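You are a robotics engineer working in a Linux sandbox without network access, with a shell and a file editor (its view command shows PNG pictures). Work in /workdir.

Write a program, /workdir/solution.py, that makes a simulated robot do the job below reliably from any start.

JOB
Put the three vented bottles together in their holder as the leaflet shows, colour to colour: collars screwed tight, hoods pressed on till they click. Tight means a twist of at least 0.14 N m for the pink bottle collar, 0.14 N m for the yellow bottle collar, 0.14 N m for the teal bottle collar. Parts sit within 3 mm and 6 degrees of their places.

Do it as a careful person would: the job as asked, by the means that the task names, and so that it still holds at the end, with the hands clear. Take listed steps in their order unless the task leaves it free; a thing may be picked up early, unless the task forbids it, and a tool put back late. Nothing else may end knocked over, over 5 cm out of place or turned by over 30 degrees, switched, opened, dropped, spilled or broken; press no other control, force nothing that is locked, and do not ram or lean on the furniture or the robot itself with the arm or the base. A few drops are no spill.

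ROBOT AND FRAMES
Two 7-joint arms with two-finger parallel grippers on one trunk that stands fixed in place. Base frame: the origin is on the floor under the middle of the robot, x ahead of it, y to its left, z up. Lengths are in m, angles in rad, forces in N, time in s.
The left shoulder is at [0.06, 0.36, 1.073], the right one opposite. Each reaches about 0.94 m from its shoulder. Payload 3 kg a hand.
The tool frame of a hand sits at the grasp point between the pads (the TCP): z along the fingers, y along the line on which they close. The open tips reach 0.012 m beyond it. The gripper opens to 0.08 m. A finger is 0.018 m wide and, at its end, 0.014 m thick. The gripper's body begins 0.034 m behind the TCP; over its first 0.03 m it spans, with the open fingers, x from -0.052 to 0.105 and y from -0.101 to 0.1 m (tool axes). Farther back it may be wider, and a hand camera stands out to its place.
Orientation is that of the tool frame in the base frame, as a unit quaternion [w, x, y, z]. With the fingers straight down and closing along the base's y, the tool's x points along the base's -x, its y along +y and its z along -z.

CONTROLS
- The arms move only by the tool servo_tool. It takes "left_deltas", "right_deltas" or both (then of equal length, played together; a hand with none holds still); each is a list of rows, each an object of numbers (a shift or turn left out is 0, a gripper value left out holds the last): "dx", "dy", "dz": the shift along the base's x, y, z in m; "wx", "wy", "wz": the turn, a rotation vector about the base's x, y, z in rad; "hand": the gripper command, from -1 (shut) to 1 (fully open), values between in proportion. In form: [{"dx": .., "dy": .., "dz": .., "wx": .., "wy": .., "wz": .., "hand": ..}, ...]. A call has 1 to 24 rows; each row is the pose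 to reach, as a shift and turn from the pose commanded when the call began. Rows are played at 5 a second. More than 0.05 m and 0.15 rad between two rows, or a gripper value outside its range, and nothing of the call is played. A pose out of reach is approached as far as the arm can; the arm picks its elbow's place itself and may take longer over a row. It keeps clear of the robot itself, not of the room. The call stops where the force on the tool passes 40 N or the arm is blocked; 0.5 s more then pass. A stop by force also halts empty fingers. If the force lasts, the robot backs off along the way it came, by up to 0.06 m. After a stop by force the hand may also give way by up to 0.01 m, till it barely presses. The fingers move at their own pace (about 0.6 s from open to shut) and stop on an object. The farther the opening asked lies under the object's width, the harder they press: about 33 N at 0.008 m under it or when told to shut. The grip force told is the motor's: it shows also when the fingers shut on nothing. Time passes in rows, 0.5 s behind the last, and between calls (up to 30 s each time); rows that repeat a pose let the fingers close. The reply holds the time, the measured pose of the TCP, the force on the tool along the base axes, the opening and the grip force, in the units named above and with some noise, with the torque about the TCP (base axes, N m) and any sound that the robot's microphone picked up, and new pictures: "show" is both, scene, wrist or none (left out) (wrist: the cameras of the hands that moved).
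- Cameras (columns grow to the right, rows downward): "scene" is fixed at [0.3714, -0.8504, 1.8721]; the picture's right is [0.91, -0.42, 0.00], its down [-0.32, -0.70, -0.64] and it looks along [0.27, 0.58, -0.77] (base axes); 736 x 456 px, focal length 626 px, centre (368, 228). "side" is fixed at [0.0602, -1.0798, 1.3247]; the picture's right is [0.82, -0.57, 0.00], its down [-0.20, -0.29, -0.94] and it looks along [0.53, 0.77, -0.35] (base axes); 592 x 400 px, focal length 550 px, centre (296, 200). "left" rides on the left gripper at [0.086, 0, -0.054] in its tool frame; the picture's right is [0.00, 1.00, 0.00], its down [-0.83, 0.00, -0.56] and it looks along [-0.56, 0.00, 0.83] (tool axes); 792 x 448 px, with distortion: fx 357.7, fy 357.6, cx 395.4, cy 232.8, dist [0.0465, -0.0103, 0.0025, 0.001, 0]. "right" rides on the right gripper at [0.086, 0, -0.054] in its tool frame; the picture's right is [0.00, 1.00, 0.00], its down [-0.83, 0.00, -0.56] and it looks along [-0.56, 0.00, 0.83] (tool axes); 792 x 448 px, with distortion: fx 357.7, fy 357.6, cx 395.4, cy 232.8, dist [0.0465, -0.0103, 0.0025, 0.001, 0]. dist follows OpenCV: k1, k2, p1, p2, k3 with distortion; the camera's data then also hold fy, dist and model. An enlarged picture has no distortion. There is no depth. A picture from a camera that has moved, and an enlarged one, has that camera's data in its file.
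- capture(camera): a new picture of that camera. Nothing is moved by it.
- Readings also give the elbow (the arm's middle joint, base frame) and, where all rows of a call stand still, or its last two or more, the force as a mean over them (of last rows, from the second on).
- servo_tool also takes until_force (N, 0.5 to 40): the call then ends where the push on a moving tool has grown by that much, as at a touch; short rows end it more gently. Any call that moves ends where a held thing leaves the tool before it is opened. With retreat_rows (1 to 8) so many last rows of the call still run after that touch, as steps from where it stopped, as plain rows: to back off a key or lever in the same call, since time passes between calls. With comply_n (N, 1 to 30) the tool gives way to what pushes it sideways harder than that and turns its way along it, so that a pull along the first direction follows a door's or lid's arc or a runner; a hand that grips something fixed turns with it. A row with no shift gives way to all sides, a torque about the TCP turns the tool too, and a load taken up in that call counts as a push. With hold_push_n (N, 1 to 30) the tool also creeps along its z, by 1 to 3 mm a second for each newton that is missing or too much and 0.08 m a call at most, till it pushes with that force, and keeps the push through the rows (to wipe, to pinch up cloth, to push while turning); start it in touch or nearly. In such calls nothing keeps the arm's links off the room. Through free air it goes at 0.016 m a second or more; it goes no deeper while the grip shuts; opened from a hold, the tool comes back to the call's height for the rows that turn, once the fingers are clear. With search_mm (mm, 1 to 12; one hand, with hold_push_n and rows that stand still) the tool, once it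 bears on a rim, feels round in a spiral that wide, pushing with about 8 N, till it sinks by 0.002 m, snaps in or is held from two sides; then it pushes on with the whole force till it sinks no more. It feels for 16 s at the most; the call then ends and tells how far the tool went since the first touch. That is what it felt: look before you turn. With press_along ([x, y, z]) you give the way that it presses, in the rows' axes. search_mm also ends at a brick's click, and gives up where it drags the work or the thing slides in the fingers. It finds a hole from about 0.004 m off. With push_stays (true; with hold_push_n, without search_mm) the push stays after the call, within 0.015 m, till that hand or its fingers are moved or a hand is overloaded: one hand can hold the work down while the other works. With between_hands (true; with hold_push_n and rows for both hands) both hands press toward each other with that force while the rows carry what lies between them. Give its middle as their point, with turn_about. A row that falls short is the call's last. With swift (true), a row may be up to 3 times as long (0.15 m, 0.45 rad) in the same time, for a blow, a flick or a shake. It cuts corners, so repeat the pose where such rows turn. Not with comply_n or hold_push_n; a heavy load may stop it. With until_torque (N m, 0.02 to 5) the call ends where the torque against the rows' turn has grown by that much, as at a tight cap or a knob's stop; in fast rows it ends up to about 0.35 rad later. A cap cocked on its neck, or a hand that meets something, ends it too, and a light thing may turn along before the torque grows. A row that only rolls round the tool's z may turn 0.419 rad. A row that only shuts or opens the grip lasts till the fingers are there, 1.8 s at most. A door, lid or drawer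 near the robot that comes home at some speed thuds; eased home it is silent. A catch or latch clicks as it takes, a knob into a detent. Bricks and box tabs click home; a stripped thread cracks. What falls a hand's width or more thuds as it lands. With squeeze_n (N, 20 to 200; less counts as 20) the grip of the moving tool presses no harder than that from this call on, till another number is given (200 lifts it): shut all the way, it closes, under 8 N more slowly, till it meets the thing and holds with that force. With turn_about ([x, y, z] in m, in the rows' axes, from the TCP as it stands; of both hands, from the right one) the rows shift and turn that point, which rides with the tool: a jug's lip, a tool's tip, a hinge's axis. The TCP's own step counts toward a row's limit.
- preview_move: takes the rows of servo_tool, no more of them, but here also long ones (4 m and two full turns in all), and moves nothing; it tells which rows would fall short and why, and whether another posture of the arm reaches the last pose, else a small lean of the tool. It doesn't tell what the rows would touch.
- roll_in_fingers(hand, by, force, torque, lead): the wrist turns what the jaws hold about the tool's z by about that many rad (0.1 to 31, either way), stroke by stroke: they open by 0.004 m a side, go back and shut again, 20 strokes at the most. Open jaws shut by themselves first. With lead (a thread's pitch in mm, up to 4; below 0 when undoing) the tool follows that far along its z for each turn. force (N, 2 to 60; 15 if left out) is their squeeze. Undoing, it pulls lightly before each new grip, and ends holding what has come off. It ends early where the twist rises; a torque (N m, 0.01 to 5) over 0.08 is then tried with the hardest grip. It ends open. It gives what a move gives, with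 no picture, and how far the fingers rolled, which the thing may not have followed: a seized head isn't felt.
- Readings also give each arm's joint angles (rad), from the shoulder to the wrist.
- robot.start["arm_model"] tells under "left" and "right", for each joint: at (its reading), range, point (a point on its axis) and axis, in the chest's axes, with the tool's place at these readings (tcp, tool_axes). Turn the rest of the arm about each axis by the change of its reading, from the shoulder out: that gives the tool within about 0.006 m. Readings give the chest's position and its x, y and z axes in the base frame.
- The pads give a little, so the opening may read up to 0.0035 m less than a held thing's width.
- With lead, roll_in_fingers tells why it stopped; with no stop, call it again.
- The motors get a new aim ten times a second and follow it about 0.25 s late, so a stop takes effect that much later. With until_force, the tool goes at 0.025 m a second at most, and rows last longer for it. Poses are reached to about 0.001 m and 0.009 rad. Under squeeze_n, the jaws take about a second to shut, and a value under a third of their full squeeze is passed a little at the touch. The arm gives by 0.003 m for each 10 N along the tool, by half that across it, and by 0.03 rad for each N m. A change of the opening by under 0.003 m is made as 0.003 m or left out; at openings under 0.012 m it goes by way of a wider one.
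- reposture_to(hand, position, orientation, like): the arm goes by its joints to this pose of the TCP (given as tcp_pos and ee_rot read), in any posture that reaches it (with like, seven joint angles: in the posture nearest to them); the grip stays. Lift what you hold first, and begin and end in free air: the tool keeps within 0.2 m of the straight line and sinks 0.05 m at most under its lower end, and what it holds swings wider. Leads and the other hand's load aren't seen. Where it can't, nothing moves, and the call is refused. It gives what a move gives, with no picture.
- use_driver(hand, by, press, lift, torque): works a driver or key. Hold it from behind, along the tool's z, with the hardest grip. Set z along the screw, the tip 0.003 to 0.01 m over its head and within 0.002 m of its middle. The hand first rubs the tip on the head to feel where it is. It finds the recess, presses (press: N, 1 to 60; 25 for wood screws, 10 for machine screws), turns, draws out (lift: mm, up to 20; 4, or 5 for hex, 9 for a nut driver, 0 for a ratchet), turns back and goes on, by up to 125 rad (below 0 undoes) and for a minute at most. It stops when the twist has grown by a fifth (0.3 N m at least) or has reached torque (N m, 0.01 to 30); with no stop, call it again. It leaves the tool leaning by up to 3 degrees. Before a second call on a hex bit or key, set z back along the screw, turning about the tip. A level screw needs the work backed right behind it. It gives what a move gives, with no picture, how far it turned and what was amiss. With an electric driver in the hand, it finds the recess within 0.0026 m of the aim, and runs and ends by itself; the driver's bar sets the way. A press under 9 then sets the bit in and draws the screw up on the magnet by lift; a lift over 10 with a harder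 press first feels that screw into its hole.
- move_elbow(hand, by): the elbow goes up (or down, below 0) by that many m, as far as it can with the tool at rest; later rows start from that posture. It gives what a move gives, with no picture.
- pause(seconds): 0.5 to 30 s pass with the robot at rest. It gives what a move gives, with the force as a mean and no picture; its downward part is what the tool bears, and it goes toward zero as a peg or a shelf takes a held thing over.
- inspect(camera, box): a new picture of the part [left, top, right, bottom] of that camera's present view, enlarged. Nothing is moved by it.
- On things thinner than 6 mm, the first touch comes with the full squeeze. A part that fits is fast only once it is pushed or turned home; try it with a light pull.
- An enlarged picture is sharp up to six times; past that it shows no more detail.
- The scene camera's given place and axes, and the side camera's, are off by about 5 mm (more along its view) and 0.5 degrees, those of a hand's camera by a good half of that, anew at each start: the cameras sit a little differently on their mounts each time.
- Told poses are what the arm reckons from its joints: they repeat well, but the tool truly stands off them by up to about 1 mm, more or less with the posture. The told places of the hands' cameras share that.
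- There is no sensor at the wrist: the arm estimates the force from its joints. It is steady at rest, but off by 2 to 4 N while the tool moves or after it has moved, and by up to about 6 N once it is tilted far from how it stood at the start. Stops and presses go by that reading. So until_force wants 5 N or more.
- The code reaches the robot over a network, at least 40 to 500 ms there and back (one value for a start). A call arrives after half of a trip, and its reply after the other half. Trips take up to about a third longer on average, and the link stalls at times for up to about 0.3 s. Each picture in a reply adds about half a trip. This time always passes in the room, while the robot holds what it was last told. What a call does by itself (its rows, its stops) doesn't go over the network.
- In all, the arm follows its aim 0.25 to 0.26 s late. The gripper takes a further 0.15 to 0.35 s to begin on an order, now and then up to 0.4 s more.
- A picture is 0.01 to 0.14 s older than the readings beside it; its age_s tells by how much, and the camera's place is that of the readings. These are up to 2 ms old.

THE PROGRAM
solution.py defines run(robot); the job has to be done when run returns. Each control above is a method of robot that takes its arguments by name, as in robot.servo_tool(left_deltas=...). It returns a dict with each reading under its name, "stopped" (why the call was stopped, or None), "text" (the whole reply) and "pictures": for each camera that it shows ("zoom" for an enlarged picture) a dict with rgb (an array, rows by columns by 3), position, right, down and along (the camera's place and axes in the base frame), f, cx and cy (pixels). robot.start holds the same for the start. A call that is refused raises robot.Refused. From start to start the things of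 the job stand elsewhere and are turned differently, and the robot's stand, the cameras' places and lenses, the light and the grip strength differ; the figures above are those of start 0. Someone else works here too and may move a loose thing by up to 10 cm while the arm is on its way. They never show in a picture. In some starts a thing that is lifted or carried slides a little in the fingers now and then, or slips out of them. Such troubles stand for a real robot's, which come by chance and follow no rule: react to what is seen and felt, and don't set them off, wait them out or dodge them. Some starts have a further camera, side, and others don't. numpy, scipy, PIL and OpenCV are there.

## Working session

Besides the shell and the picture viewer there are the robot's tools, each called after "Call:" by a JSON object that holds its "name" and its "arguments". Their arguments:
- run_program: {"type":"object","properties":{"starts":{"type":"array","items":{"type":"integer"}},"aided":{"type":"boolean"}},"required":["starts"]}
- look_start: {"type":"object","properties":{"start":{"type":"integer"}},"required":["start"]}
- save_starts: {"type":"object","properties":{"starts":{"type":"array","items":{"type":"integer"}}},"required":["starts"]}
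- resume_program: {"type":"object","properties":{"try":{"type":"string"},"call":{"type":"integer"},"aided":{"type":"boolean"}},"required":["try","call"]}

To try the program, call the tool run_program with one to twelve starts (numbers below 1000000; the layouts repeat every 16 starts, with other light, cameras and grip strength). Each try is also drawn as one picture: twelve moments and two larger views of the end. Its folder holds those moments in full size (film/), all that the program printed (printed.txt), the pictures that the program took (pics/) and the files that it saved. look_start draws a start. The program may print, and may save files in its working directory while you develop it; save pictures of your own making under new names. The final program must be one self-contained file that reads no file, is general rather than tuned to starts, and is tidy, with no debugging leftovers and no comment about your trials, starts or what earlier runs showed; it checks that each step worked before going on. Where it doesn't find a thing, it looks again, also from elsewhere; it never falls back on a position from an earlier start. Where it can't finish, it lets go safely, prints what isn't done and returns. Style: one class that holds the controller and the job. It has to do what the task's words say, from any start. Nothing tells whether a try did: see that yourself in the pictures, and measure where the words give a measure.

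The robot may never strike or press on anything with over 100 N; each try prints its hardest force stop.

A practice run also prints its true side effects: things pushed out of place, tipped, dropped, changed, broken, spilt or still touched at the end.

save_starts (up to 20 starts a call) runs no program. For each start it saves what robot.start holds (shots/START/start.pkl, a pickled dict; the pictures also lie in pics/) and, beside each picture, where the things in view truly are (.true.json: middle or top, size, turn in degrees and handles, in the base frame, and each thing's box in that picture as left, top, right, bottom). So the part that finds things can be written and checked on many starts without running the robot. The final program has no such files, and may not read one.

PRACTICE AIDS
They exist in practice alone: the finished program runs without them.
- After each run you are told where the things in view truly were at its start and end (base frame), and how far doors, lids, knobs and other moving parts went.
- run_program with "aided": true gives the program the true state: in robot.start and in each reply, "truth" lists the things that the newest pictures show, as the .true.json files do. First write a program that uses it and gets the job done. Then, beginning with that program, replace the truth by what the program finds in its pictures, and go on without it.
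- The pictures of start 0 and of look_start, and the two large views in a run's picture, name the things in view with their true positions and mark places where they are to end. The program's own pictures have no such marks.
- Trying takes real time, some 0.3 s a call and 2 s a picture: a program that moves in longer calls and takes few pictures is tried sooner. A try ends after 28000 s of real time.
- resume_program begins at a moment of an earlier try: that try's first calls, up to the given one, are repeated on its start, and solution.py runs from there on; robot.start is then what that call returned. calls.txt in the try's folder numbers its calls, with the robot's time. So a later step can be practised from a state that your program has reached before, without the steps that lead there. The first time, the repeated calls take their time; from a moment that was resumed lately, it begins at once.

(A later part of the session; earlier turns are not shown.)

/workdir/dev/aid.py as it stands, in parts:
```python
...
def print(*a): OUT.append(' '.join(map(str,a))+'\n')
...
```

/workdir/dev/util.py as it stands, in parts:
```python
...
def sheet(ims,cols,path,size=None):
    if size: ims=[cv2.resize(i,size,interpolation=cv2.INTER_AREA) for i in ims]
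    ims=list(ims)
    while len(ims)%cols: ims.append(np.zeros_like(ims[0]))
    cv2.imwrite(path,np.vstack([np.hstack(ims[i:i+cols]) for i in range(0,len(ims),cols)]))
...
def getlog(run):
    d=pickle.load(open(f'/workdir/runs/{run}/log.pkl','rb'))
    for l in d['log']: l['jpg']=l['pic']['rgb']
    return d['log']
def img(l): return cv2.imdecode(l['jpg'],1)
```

View /workdir/start0/pics/000_scene.png

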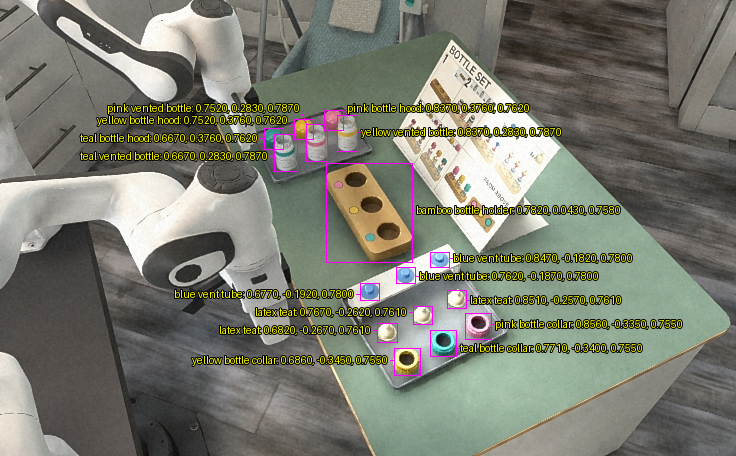

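```bash
cd /workdir; ls runs/010_start12 runs/010_start12/pics | head -30; cat runs/010_start12/out.txt | head -80; python3 -c "
import sys; sys.path.insert(0,'dev')
from util import *
L=getlog('010_start12')
for i,l in enumerate(L): print(i,l['hand'],l['stack'][-3:],np.round(l['pose'][0],3) if l['pose'] else None,l['opening'])
"
```

```text
runs/010_start12:
calls.txt
film
film.png
log.pkl
out.txt
pics
printed.txt
solution.py

runs/010_start12/pics:
000_left.json
000_left.png
000_right.json
000_right.png
000_scene.json
000_scene.png
000_side.json
000_side.png
003_left.json
003_left.png
006_left.json
006_left.png
008_left.json
008_left.png
010_left.json
010_left.png
013_left.json
013_left.png
016_left.json
[58] plan cost=0.014 hand=left tilt=0.0 pick_yaw=-0.025 put_yaw=-0.031 well=pink goal=[0.723 0.132 0.748] pink bottle [0.681 0.282 0.744]
[71] grip F[-0.2, 0.8, 0.8] Tz0.0 p[0.681, 0.2824, 0.806] o0.0503 g26.5 
[78] put short=0.0226 F[1.0, 1.0, 0.7] Tz-0.18 p[0.7233, 0.1319, 0.8331] o0.0503 g26.3 TOUCH
SETBACK the bottle did not go down
   at setback [0.7233, 0.1319, 0.8331] 0.0503 [([0.723, 0.132, 0.814], 0)]
   now [([0.723, 0.132, 0.791], 0)]
[82] plan cost=0.014 hand=left tilt=0.0 pick_yaw=-0.01 put_yaw=-0.047 well=yellow goal=[0.723 0.042 0.748] yellow bottle [0.766 0.282 0.744]
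[92] grip F[-0.6, 0.4, 0.0] Tz0.11 p[0.7656, 0.2816, 0.8059] o0.0503 g27.8 
[100] put short=0.0005 F[-0.7, 0.4, -0.3] Tz0.02 p[0.7225, 0.0416, 0.8098] o0.0503 g27.9 TOUCH
[102] plan cost=0.016 hand=left tilt=0.0 pick_yaw=-0.031 put_yaw=-0.031 well=pink goal=[0.723 0.132 0.748] pink bottle [0.723 0.132 0.748]
[112] grip F[0.8, 1.9, 1.1] Tz0.0 p[0.7235, 0.1318, 0.8105] o0.0503 g26.4 
[119] put short=-0.0001 F[0.7, 0.6, 0.3] Tz-0.06 p[0.7235, 0.132, 0.8105] o0.0503 g25.9 TOUCH
[122] plan cost=0.064 hand=left tilt=0.0 pick_yaw=-0.044 put_yaw=0.048 well=teal goal=[ 0.723 -0.048  0.748] teal bottle [0.596 0.282 0.744]
[131] grip F[-0.1, 1.7, -0.1] Tz-0.05 p[0.5966, 0.2817, 0.8059] o0.0503 g26.2 
[139] put short=-0.001 F[0.7, 1.4, 0.3] Tz-0.08 p[0.7231, -0.048, 0.8096] o0.0503 g26.6 TOUCH
[142] plan cost=0.572 hand=left tilt=0.0 pick_yaw=0.008 put_yaw=-0.031 well=pink goal=[0.723 0.132 0.834] None vent [ 0.596 -0.183  0.797]
[152] grip F[0.3, 0.0, -0.4] Tz0.03 p[0.5957, -0.183, 0.8138] o0.0172 g22.9 
[161] put short=-0.0015 F[0.8, 0.2, 1.1] Tz-0.07 p[0.7235, 0.1318, 0.8497] o0.0172 g22.4 TOUCH
[164] plan cost=0.579 hand=right tilt=0.0 pick_yaw=-0.022 put_yaw=0.045 well=yellow goal=[0.723 0.042 0.834] None vent [ 0.681 -0.183  0.797]
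[179] grip F[-0.1, -0.3, 0.3] Tz0.06 p[0.6808, -0.1826, 0.8139] o0.0172 g22.6 
[187] put short=-0.0012 F[-0.4, 0.2, 1.1] Tz0.12 p[0.7237, 0.0421, 0.8501] o0.0172 g22.6 TOUCH
[190] plan cost=0.584 hand=right tilt=0.0 pick_yaw=0.046 put_yaw=0.04 well=teal goal=[ 0.723 -0.048  0.834] None vent [ 0.766 -0.183  0.797]
[199] grip F[-0.3, -0.7, 1.2] Tz0.05 p[0.7655, -0.1833, 0.8135] o0.0172 g22.8 
[207] put short=-0.0012 F[-1.1, -1.9, 0.5] Tz-0.07 p[0.7235, -0.0477, 0.8496] o0.0172 g22.9 TOUCH
[210] plan cost=0.021 hand=right tilt=0.0 pick_yaw=-0.037 put_yaw=0.045 well=yellow goal=[0.723 0.042 0.836] None teat [ 0.681 -0.258  0.744]
[221] grip F[1.1, -1.4, 0.8] Tz0.03 p[0.6811, -0.2579, 0.7788] o0.0082 g0.0 
   SLID [-0.0016 -0.2616  0.1571] 0 0.0082
[229] put short=-0.0034 F[0.0, -1.4, -0.2] Tz0.02 p[0.7214, 0.0421, 1.0245] o0.0082 g0.0 
   moved teat None [ 0.014 -0.262 -0.092] 0
[232] plan cost=0.013 hand=right tilt=0.0 pick_yaw=-0.012 put_yaw=0.04 well=teal goal=[ 0.723 -0.048  0.836] None teat [ 0.596 -0.258  0.744]
[243] grip F[-0.7, -0.7, 1.0] Tz0.05 p[0.5962, -0.2576, 0.7793] o0.0082 g11.4 
[250] put short=0.0079 F[-0.1, -1.4, -1.0] Tz-0.06 p[0.7244, -0.0482, 0.8802] o0.0094 g21.4 TOUCH
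SETBACK the teat did not go down
   at setback [0.7244, -0.0482, 0.8802] 0.0094 [([0.724, -0.048, 0.862], 2), ([0.737, -0.22, 0.761], 0), ([0.766, -0.258, 0.761], 0)]
   now [([0.722, -0.048, 0.853], 0), ([0.737, -0.22, 0.761], 0), ([0.766, -0.258, 0.761], 0)]
[254] plan cost=0.021 hand=left tilt=0.0 pick_yaw=0.048 put_yaw=-0.031 well=pink goal=[0.723 0.132 0.836] None teat [ 0.722 -0.048  0.836]
[270] grip F[-0.3, 2.3, 0.8] Tz0.28 p[0.7215, -0.0479, 0.8708] o0.0094 g18.3 
[276] put short=-0.0007 F[0.8, 1.5, 0.6] Tz-0.1 p[0.7226, 0.132, 0.8707] o0.0097 g21.3 TOUCH
[279] plan cost=0.024 hand=right tilt=0.0 pick_yaw=-0.056 put_yaw=0.04 well=teal goal=[ 0.723 -0.048  0.836] None teat [ 0.766 -0.258  0.744]
[294] !! right [0.766, -0.2578, 0.779] 0.0074 [] row 1 (right hand): the held thing left the tool; the commanded pose is now the
[294] grip F[-1.5, -0.1, -0.1] Tz-0.05 p[0.766, -0.2578, 0.779] o0.0074 g13.9 row 1 (right hand): the held thing left the tool; the commanded pose is now the
   SLID [-0.0065  0.1795  0.0632] 0 0.0101
[302] put short=-0.0048 F[-0.6, -1.7, -0.7] Tz-0.01 p[0.7165, -0.0485, 0.9294] o0.0101 g0.1 
   moved teat None [0.   0.18 0.  ] 0
[304] plan cost=0.3 hand=right tilt=0.0 pick_yaw=-1.161 put_yaw=0.04 well=teal goal=[ 0.723 -0.048  0.829] teal collar [ 0.681 -0.336  0.744]
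[315] grip F[0.6, 0.2, -0.5] Tz-0.09 p[0.6806, -0.3352, 0.7599] o0.0503 g26.5 
[324] put short=0.0004 F[-0.3, -0.1, 1.2] Tz-0.05 p[0.723, -0.0481, 0.8456] o0.0503 g26.5 TOUCH
[325] strokes cost=1.21 hand=right tilt=0.0 start=1.44 end=-1.16
[338] push F[-2.3, -1.2, 8.0] Tz-0.01 p[0.7241, -0.0478, 0.8435] o0.0499 g47.1 
[342] stroke turned=2.5983 F[-2.1, -2.7, 7.1] Tz0.15 p[0.7234, -0.0472, 0.8424] o0.0499 g46.9 
[354] push F[-2.6, -2.0, 8.0] Tz-0.07 p[0.7231, -0.0487, 0.8402] o0.0503 g46.3 
[358] stroke turned=5.188 F[-1.8, -0.1, 8.7] Tz0.05 p[0.7232, -0.0469, 0.8388] o0.0503 g47.0 
[370] push F[-3.2, -1.3, 7.2] Tz-0.02 p[0.7232, -0.0495, 0.8385] o0.0503 g46.6 
[375] stroke turned=7.7837 F[-1.4, 2.7, 8.0] Tz0.09 p[0.7226, -0.0476, 0.8375] o0.0503 g47.0 
[388] push F[-5.0, -2.7, 16.1] Tz-0.04 p[0.7237, -0.0498, 0.8392] o0.0495 g47.3 
[393] stroke turned=9.3413 F[-1.5, -2.1, 2.0] Tz-0.08 p[0.7236, -0.0484, 0.8392] o0.0491 g46.0 TORQUE
[397] push F[-8.0, -5.1, 16.3] Tz-0.08 p[0.7237, -0.0479, 0.8389] o0.0491 g45.8 
[398] stroke turned=9.3934 F[-1.5, -1.8, 2.7] Tz0.01 p[0.724, -0.048, 0.8392] o0.0491 g46.2 TORQUE
[401] plan cost=2.933 hand=right tilt=0.087 pick_yaw=0.945 put_yaw=0.045 well=yellow goal=[0.723 0.042 0.829] yellow collar [ 0.596 -0.336  0.744]
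[411] grip F[0.0, 0.1, 1.4] Tz0.03 p[0.5961, -0.3366, 0.7615] o0.0503 g27.4 
[420] put short=0.0006 F[-0.3, -0.6, 1.2] Tz0.02 p[0.7229, 0.0422, 0.8469] o0.0503 g27.3 TOUCH
[422] strokes cost=1.213 hand=left tilt=0.0 start=1.153 end=-1.447
[441] push F[-1.4, 3.0, 7.5] Tz0.05 p[0.7231, 0.0417, 0.8441] o0.0499 g46.6 
[445] stroke turned=2.5897 F[-0.2, 2.4, 8.5] Tz-0.13 p[0.7233, 0.0413, 0.8431] o0.0499 g46.5 
[457] push F[-0.5, 1.3, 7.1] Tz0.13 p[0.7229, 0.0424, 0.8389] o0.0503 g46.8 
[461] stroke turned=5.1794 F[1.4, 1.7, 5.5] Tz-0.09 p[0.7227, 0.0416, 0.8379] o0.0503 g46.8 
[473] push F[0.2, 2.4, 8.2] Tz0.12 p[0.7231, 0.043, 0.8397] o0.0499 g47.2 
[477] stroke turned=7.7707 F[-0.3, 0.4, 7.2] Tz0.14 p[0.7228, 0.0414, 0.839] o0.0499 g46.8 
[490] push F[-1.3, 3.1, 16.7] Tz0.05 p[0.7239, 0.043, 0.8383] o0.0495 g46.8 
[497] stroke turned=9.4906 F[0.3, 1.6, 0.8] Tz0.05 p[0.7243, 0.0418, 0.8374] o0.0491 g46.3 TORQUE
[501] push F[-5.4, 4.5, 15.4] Tz0.11 p[0.7252, 0.041, 0.8373] o0.0491 g45.9 
[502] stroke turned=9.5874 F[1.3, 1.3, 1.3] Tz0.12 p[0.7251, 0.0414, 0.8375] o0.0491 g45.8 TORQUE
[505] plan cost=4.167 hand=right tilt=0.262 pick_yaw=2.234 put_yaw=0.238 well=pink goal=[0.724 0.132 0.829] pink collar [ 0.766 -0.336  0.744]
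[521] grip F[0.3, -0.9, 0.4] Tz0.17 p[0.767, -0.3374, 0.7624] o0.0499 g27.5 
[531] put short=-0.0002 F[-0.4, -1.0, 1.6] Tz0.14 p[0.7222, 0.1321, 0.8479] o0.0499 g27.0 TOUCH
[533] strokes cost=1.166 hand=left tilt=0.0 start=1.269 end=-1.331
[553] push F[0.1, 0.6, 7.6] Tz0.12 p[0.7233, 0.1329, 0.8438] o0.0503 g47.1 
[558] stroke turned=2.6024 F[0.2, -0.2, 9.6] Tz0.12 p[0.723, 0.1324, 0.8429] o0.0503 g46.3 
[569] push F[0.0, 1.1, 7.7] Tz0.04 p[0.7229, 0.1333, 0.8395] o0.0499 g47.5 
[574] stroke turned=5.202 F[0.0, 0.3, 6.7] Tz0.04 p[0.7235, 0.1323, 0.8386] o0.0499 g46.7 
0 left ['run', 'run', 'survey'] [0.5   0.249 1.08 ] 0.08
1 left ['run', 'run', 'survey'] [0.55 0.1  1.08] 0.08
2 left ['run', 'run', 'survey'] [0.64  0.042 0.938] 0.08
3 left ['run', 'run', 'survey'] [0.69  0.042 0.87 ] 0.08
4 left ['run', 'run', 'survey'] [0.677 0.051 0.886] 0.08
5 left ['run', 'run', 'survey'] [0.673 0.035 0.886] 0.08
6 left ['run', 'run', 'survey'] [0.688 0.058 0.88 ] 0.08
7 left ['run', 'run', 'survey'] [0.609 0.042 0.896] 0.08
8 right ['run', 'run', 'survey'] [ 0.501 -0.249  1.08 ] 0.08
9 right ['run', 'run', 'survey'] [ 0.55 -0.1   1.08] 0.08
10 right ['run', 'run', 'survey'] [0.64  0.042 0.938] 0.08
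11 right ['run', 'run', 'survey'] [0.69  0.043 0.87 ] 0.08
12 right ['run', 'run', 'survey'] [0.672 0.047 0.886] 0.08
13 right ['run', 'run', 'survey'] [0.678 0.032 0.887] 0.08
14 right ['run', 'run', 'survey'] [0.656 0.001 0.879] 0.08
15 right ['run', 'run', 'survey'] [0.609 0.042 0.896] 0.08
16 left ['run', 'pick', 'view_from'] [0.681 0.282 0.882] 0.0679
17 left ['run', 'put', 'view_from'] [0.723 0.131 0.936] 0.0503
18 left ['run', 'run', 'recover'] [0.723 0.132 0.833] 0.0503
19 left ['run', 'run', 'recover'] [0.723 0.133 1.   ] 0.0686
20 scene ['<module>', 'run', 'run'] None None
21 left ['run', 'pick', 'view_from'] [0.766 0.283 0.881] 0.0686
22 left ['run', 'put', 'view_from'] [0.722 0.042 0.934] 0.0503
23 left ['run', 'put', 'view_from'] [0.722 0.042 0.88 ] 0.0686
24 left ['run', 'pick', 'view_from'] [0.723 0.132 0.884] 0.0686
25 left ['run', 'put', 'view_from'] [0.723 0.132 0.935] 0.0503
26 left ['run', 'put', 'view_from'] [0.724 0.132 0.881] 0.0686
27 left ['run', 'pick', 'view_from'] [0.596 0.282 0.881] 0.0686
28 left ['run', 'put', 'view_from'] [ 0.724 -0.048  0.936] 0.0503
29 left ['run', 'put', 'view_from'] [ 0.723 -0.048  0.879] 0.0686
30 left ['run', 'pick', 'view_from'] [ 0.596 -0.183  0.889] 0.0343
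31 left ['run', 'put', 'view_from'] [0.723 0.132 0.935] 0.0172
32 left ['run', 'put', 'view_from'] [0.723 0.132 0.919] 0.0339
33 right ['run', 'pick', 'view_from'] [ 0.68  -0.183  0.89 ] 0.0343
34 right ['run', 'put', 'view_from'] [0.723 0.041 0.935] 0.0172
35 right ['run', 'put', 'view_from'] [0.723 0.042 0.92 ] 0.0339
36 right ['run', 'pick', 'view_from'] [ 0.766 -0.183  0.889] 0.0339
37 right ['run', 'put', 'view_from'] [ 0.723 -0.049  0.935] 0.0172
38 right ['run', 'put', 'view_from'] [ 0.723 -0.048  0.92 ] 0.0339
39 right ['run', 'pick', 'view_from'] [ 0.681 -0.258  0.854] 0.0289
40 right ['run', 'put', 'view_from'] [0.723 0.042 0.935] 0.0082
41 right ['run', 'put', 'view_from'] [0.72  0.04  1.094] 0.0285
42 right ['run', 'pick', 'view_from'] [ 0.596 -0.257  0.855] 0.0285
43 right ['run', 'put', 'view_from'] [ 0.723 -0.048  0.935] 0.0078
44 right ['run', 'run', 'recover'] [ 0.724 -0.048  0.88 ] 0.0094
45 right ['run', 'run', 'recover'] [ 0.724 -0.048  1.   ] 0.0281
46 scene ['<module>', 'run', 'run'] None None
47 left ['run', 'pick', 'view_from'] [ 0.723 -0.048  0.947] 0.0289
48 left ['run', 'put', 'view_from'] [0.722 0.132 0.935] 0.0097
49 left ['run', 'put', 'view_from'] [0.722 0.132 0.941] 0.0281
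50 right ['run', 'pick', 'view_from'] [ 0.767 -0.258  0.854] 0.0281
51 right ['run', 'put', 'view_from'] [ 0.723 -0.047  0.935] 0.0101
52 right ['run', 'put', 'view_from'] [ 0.716 -0.049  1.   ] 0.0285
53 right ['run', 'pick', 'view_from'] [ 0.681 -0.336  0.836] 0.0624
54 right ['run', 'put', 'view_from'] [ 0.722 -0.049  0.935] 0.0503
55 right ['run', 'screw', 'view_from'] [ 0.723 -0.048  0.903] 0.0624
56 right ['run', 'screw', 'view_from'] [ 0.724 -0.047  0.908] 0.0624
57 right ['run', 'pick', 'view_from'] [ 0.592 -0.341  0.836] 0.0624
58 right ['run', 'put', 'view_from'] [0.715 0.042 0.934] 0.0503
59 left ['run', 'screw', 'view_from'] [0.723 0.041 0.904] 0.062
60 left ['run', 'screw', 'view_from'] [0.726 0.042 0.906] 0.0624
61 right ['run', 'pick', 'view_from'] [ 0.779 -0.352  0.835] 0.062
62 right ['run', 'put', 'view_from'] [0.699 0.127 0.935] 0.0499
63 left ['run', 'screw', 'view_from'] [0.723 0.132 0.904] 0.0624
64 left ['run', 'screw', 'view_from'] [0.726 0.13  0.908] 0.0624
65 left ['run', 'pick', 'view_from'] [0.681 0.376 0.837] 0.0624
66 left ['run', 'put', 'view_from'] [0.724 0.042 0.935] 0.0484
67 left ['run', 'put', 'view_from'] [0.724 0.043 0.91 ] 0.0628
68 left ['run', 'pick', 'view_from'] [0.766 0.375 0.837] 0.0628
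69 left ['run', 'put', 'view_from'] [0.724 0.132 0.935] 0.048
70 left ['run', 'put', 'view_from'] [0.724 0.133 0.912] 0.0628
71 left ['run', 'pick', 'view_from'] [0.595 0.375 0.837] 0.0628
72 left ['run', 'put', 'view_from'] [ 0.724 -0.048  0.935] 0.048
73 left ['run', 'put', 'view_from'] [ 0.723 -0.047  0.908] 0.0628
```

```bash
cd /workdir; mkdir -p /tmp/v; python3 -c "
import sys; sys.path.insert(0,'dev')
from util import *
L=getlog('010_start12')
sheet([img(L[i]) for i in (0,1,8,9)],2,'/tmp/v/a.png')
sheet([img(L[i]) for i in (2,3,4,5,6,7)],2,'/tmp/v/b.png')
sheet([img(L[i]) for i in (21,22,23,30,31,32)],2,'/tmp/v/c.png')
sheet([img(L[i]) for i in (42,43,49,57,58,59)],2,'/tmp/v/d.png')
sheet([img(L[i]) for i in (60,64,65,66,67,73)],2,'/tmp/v/e.png')
"
```

```text
(no output)
```

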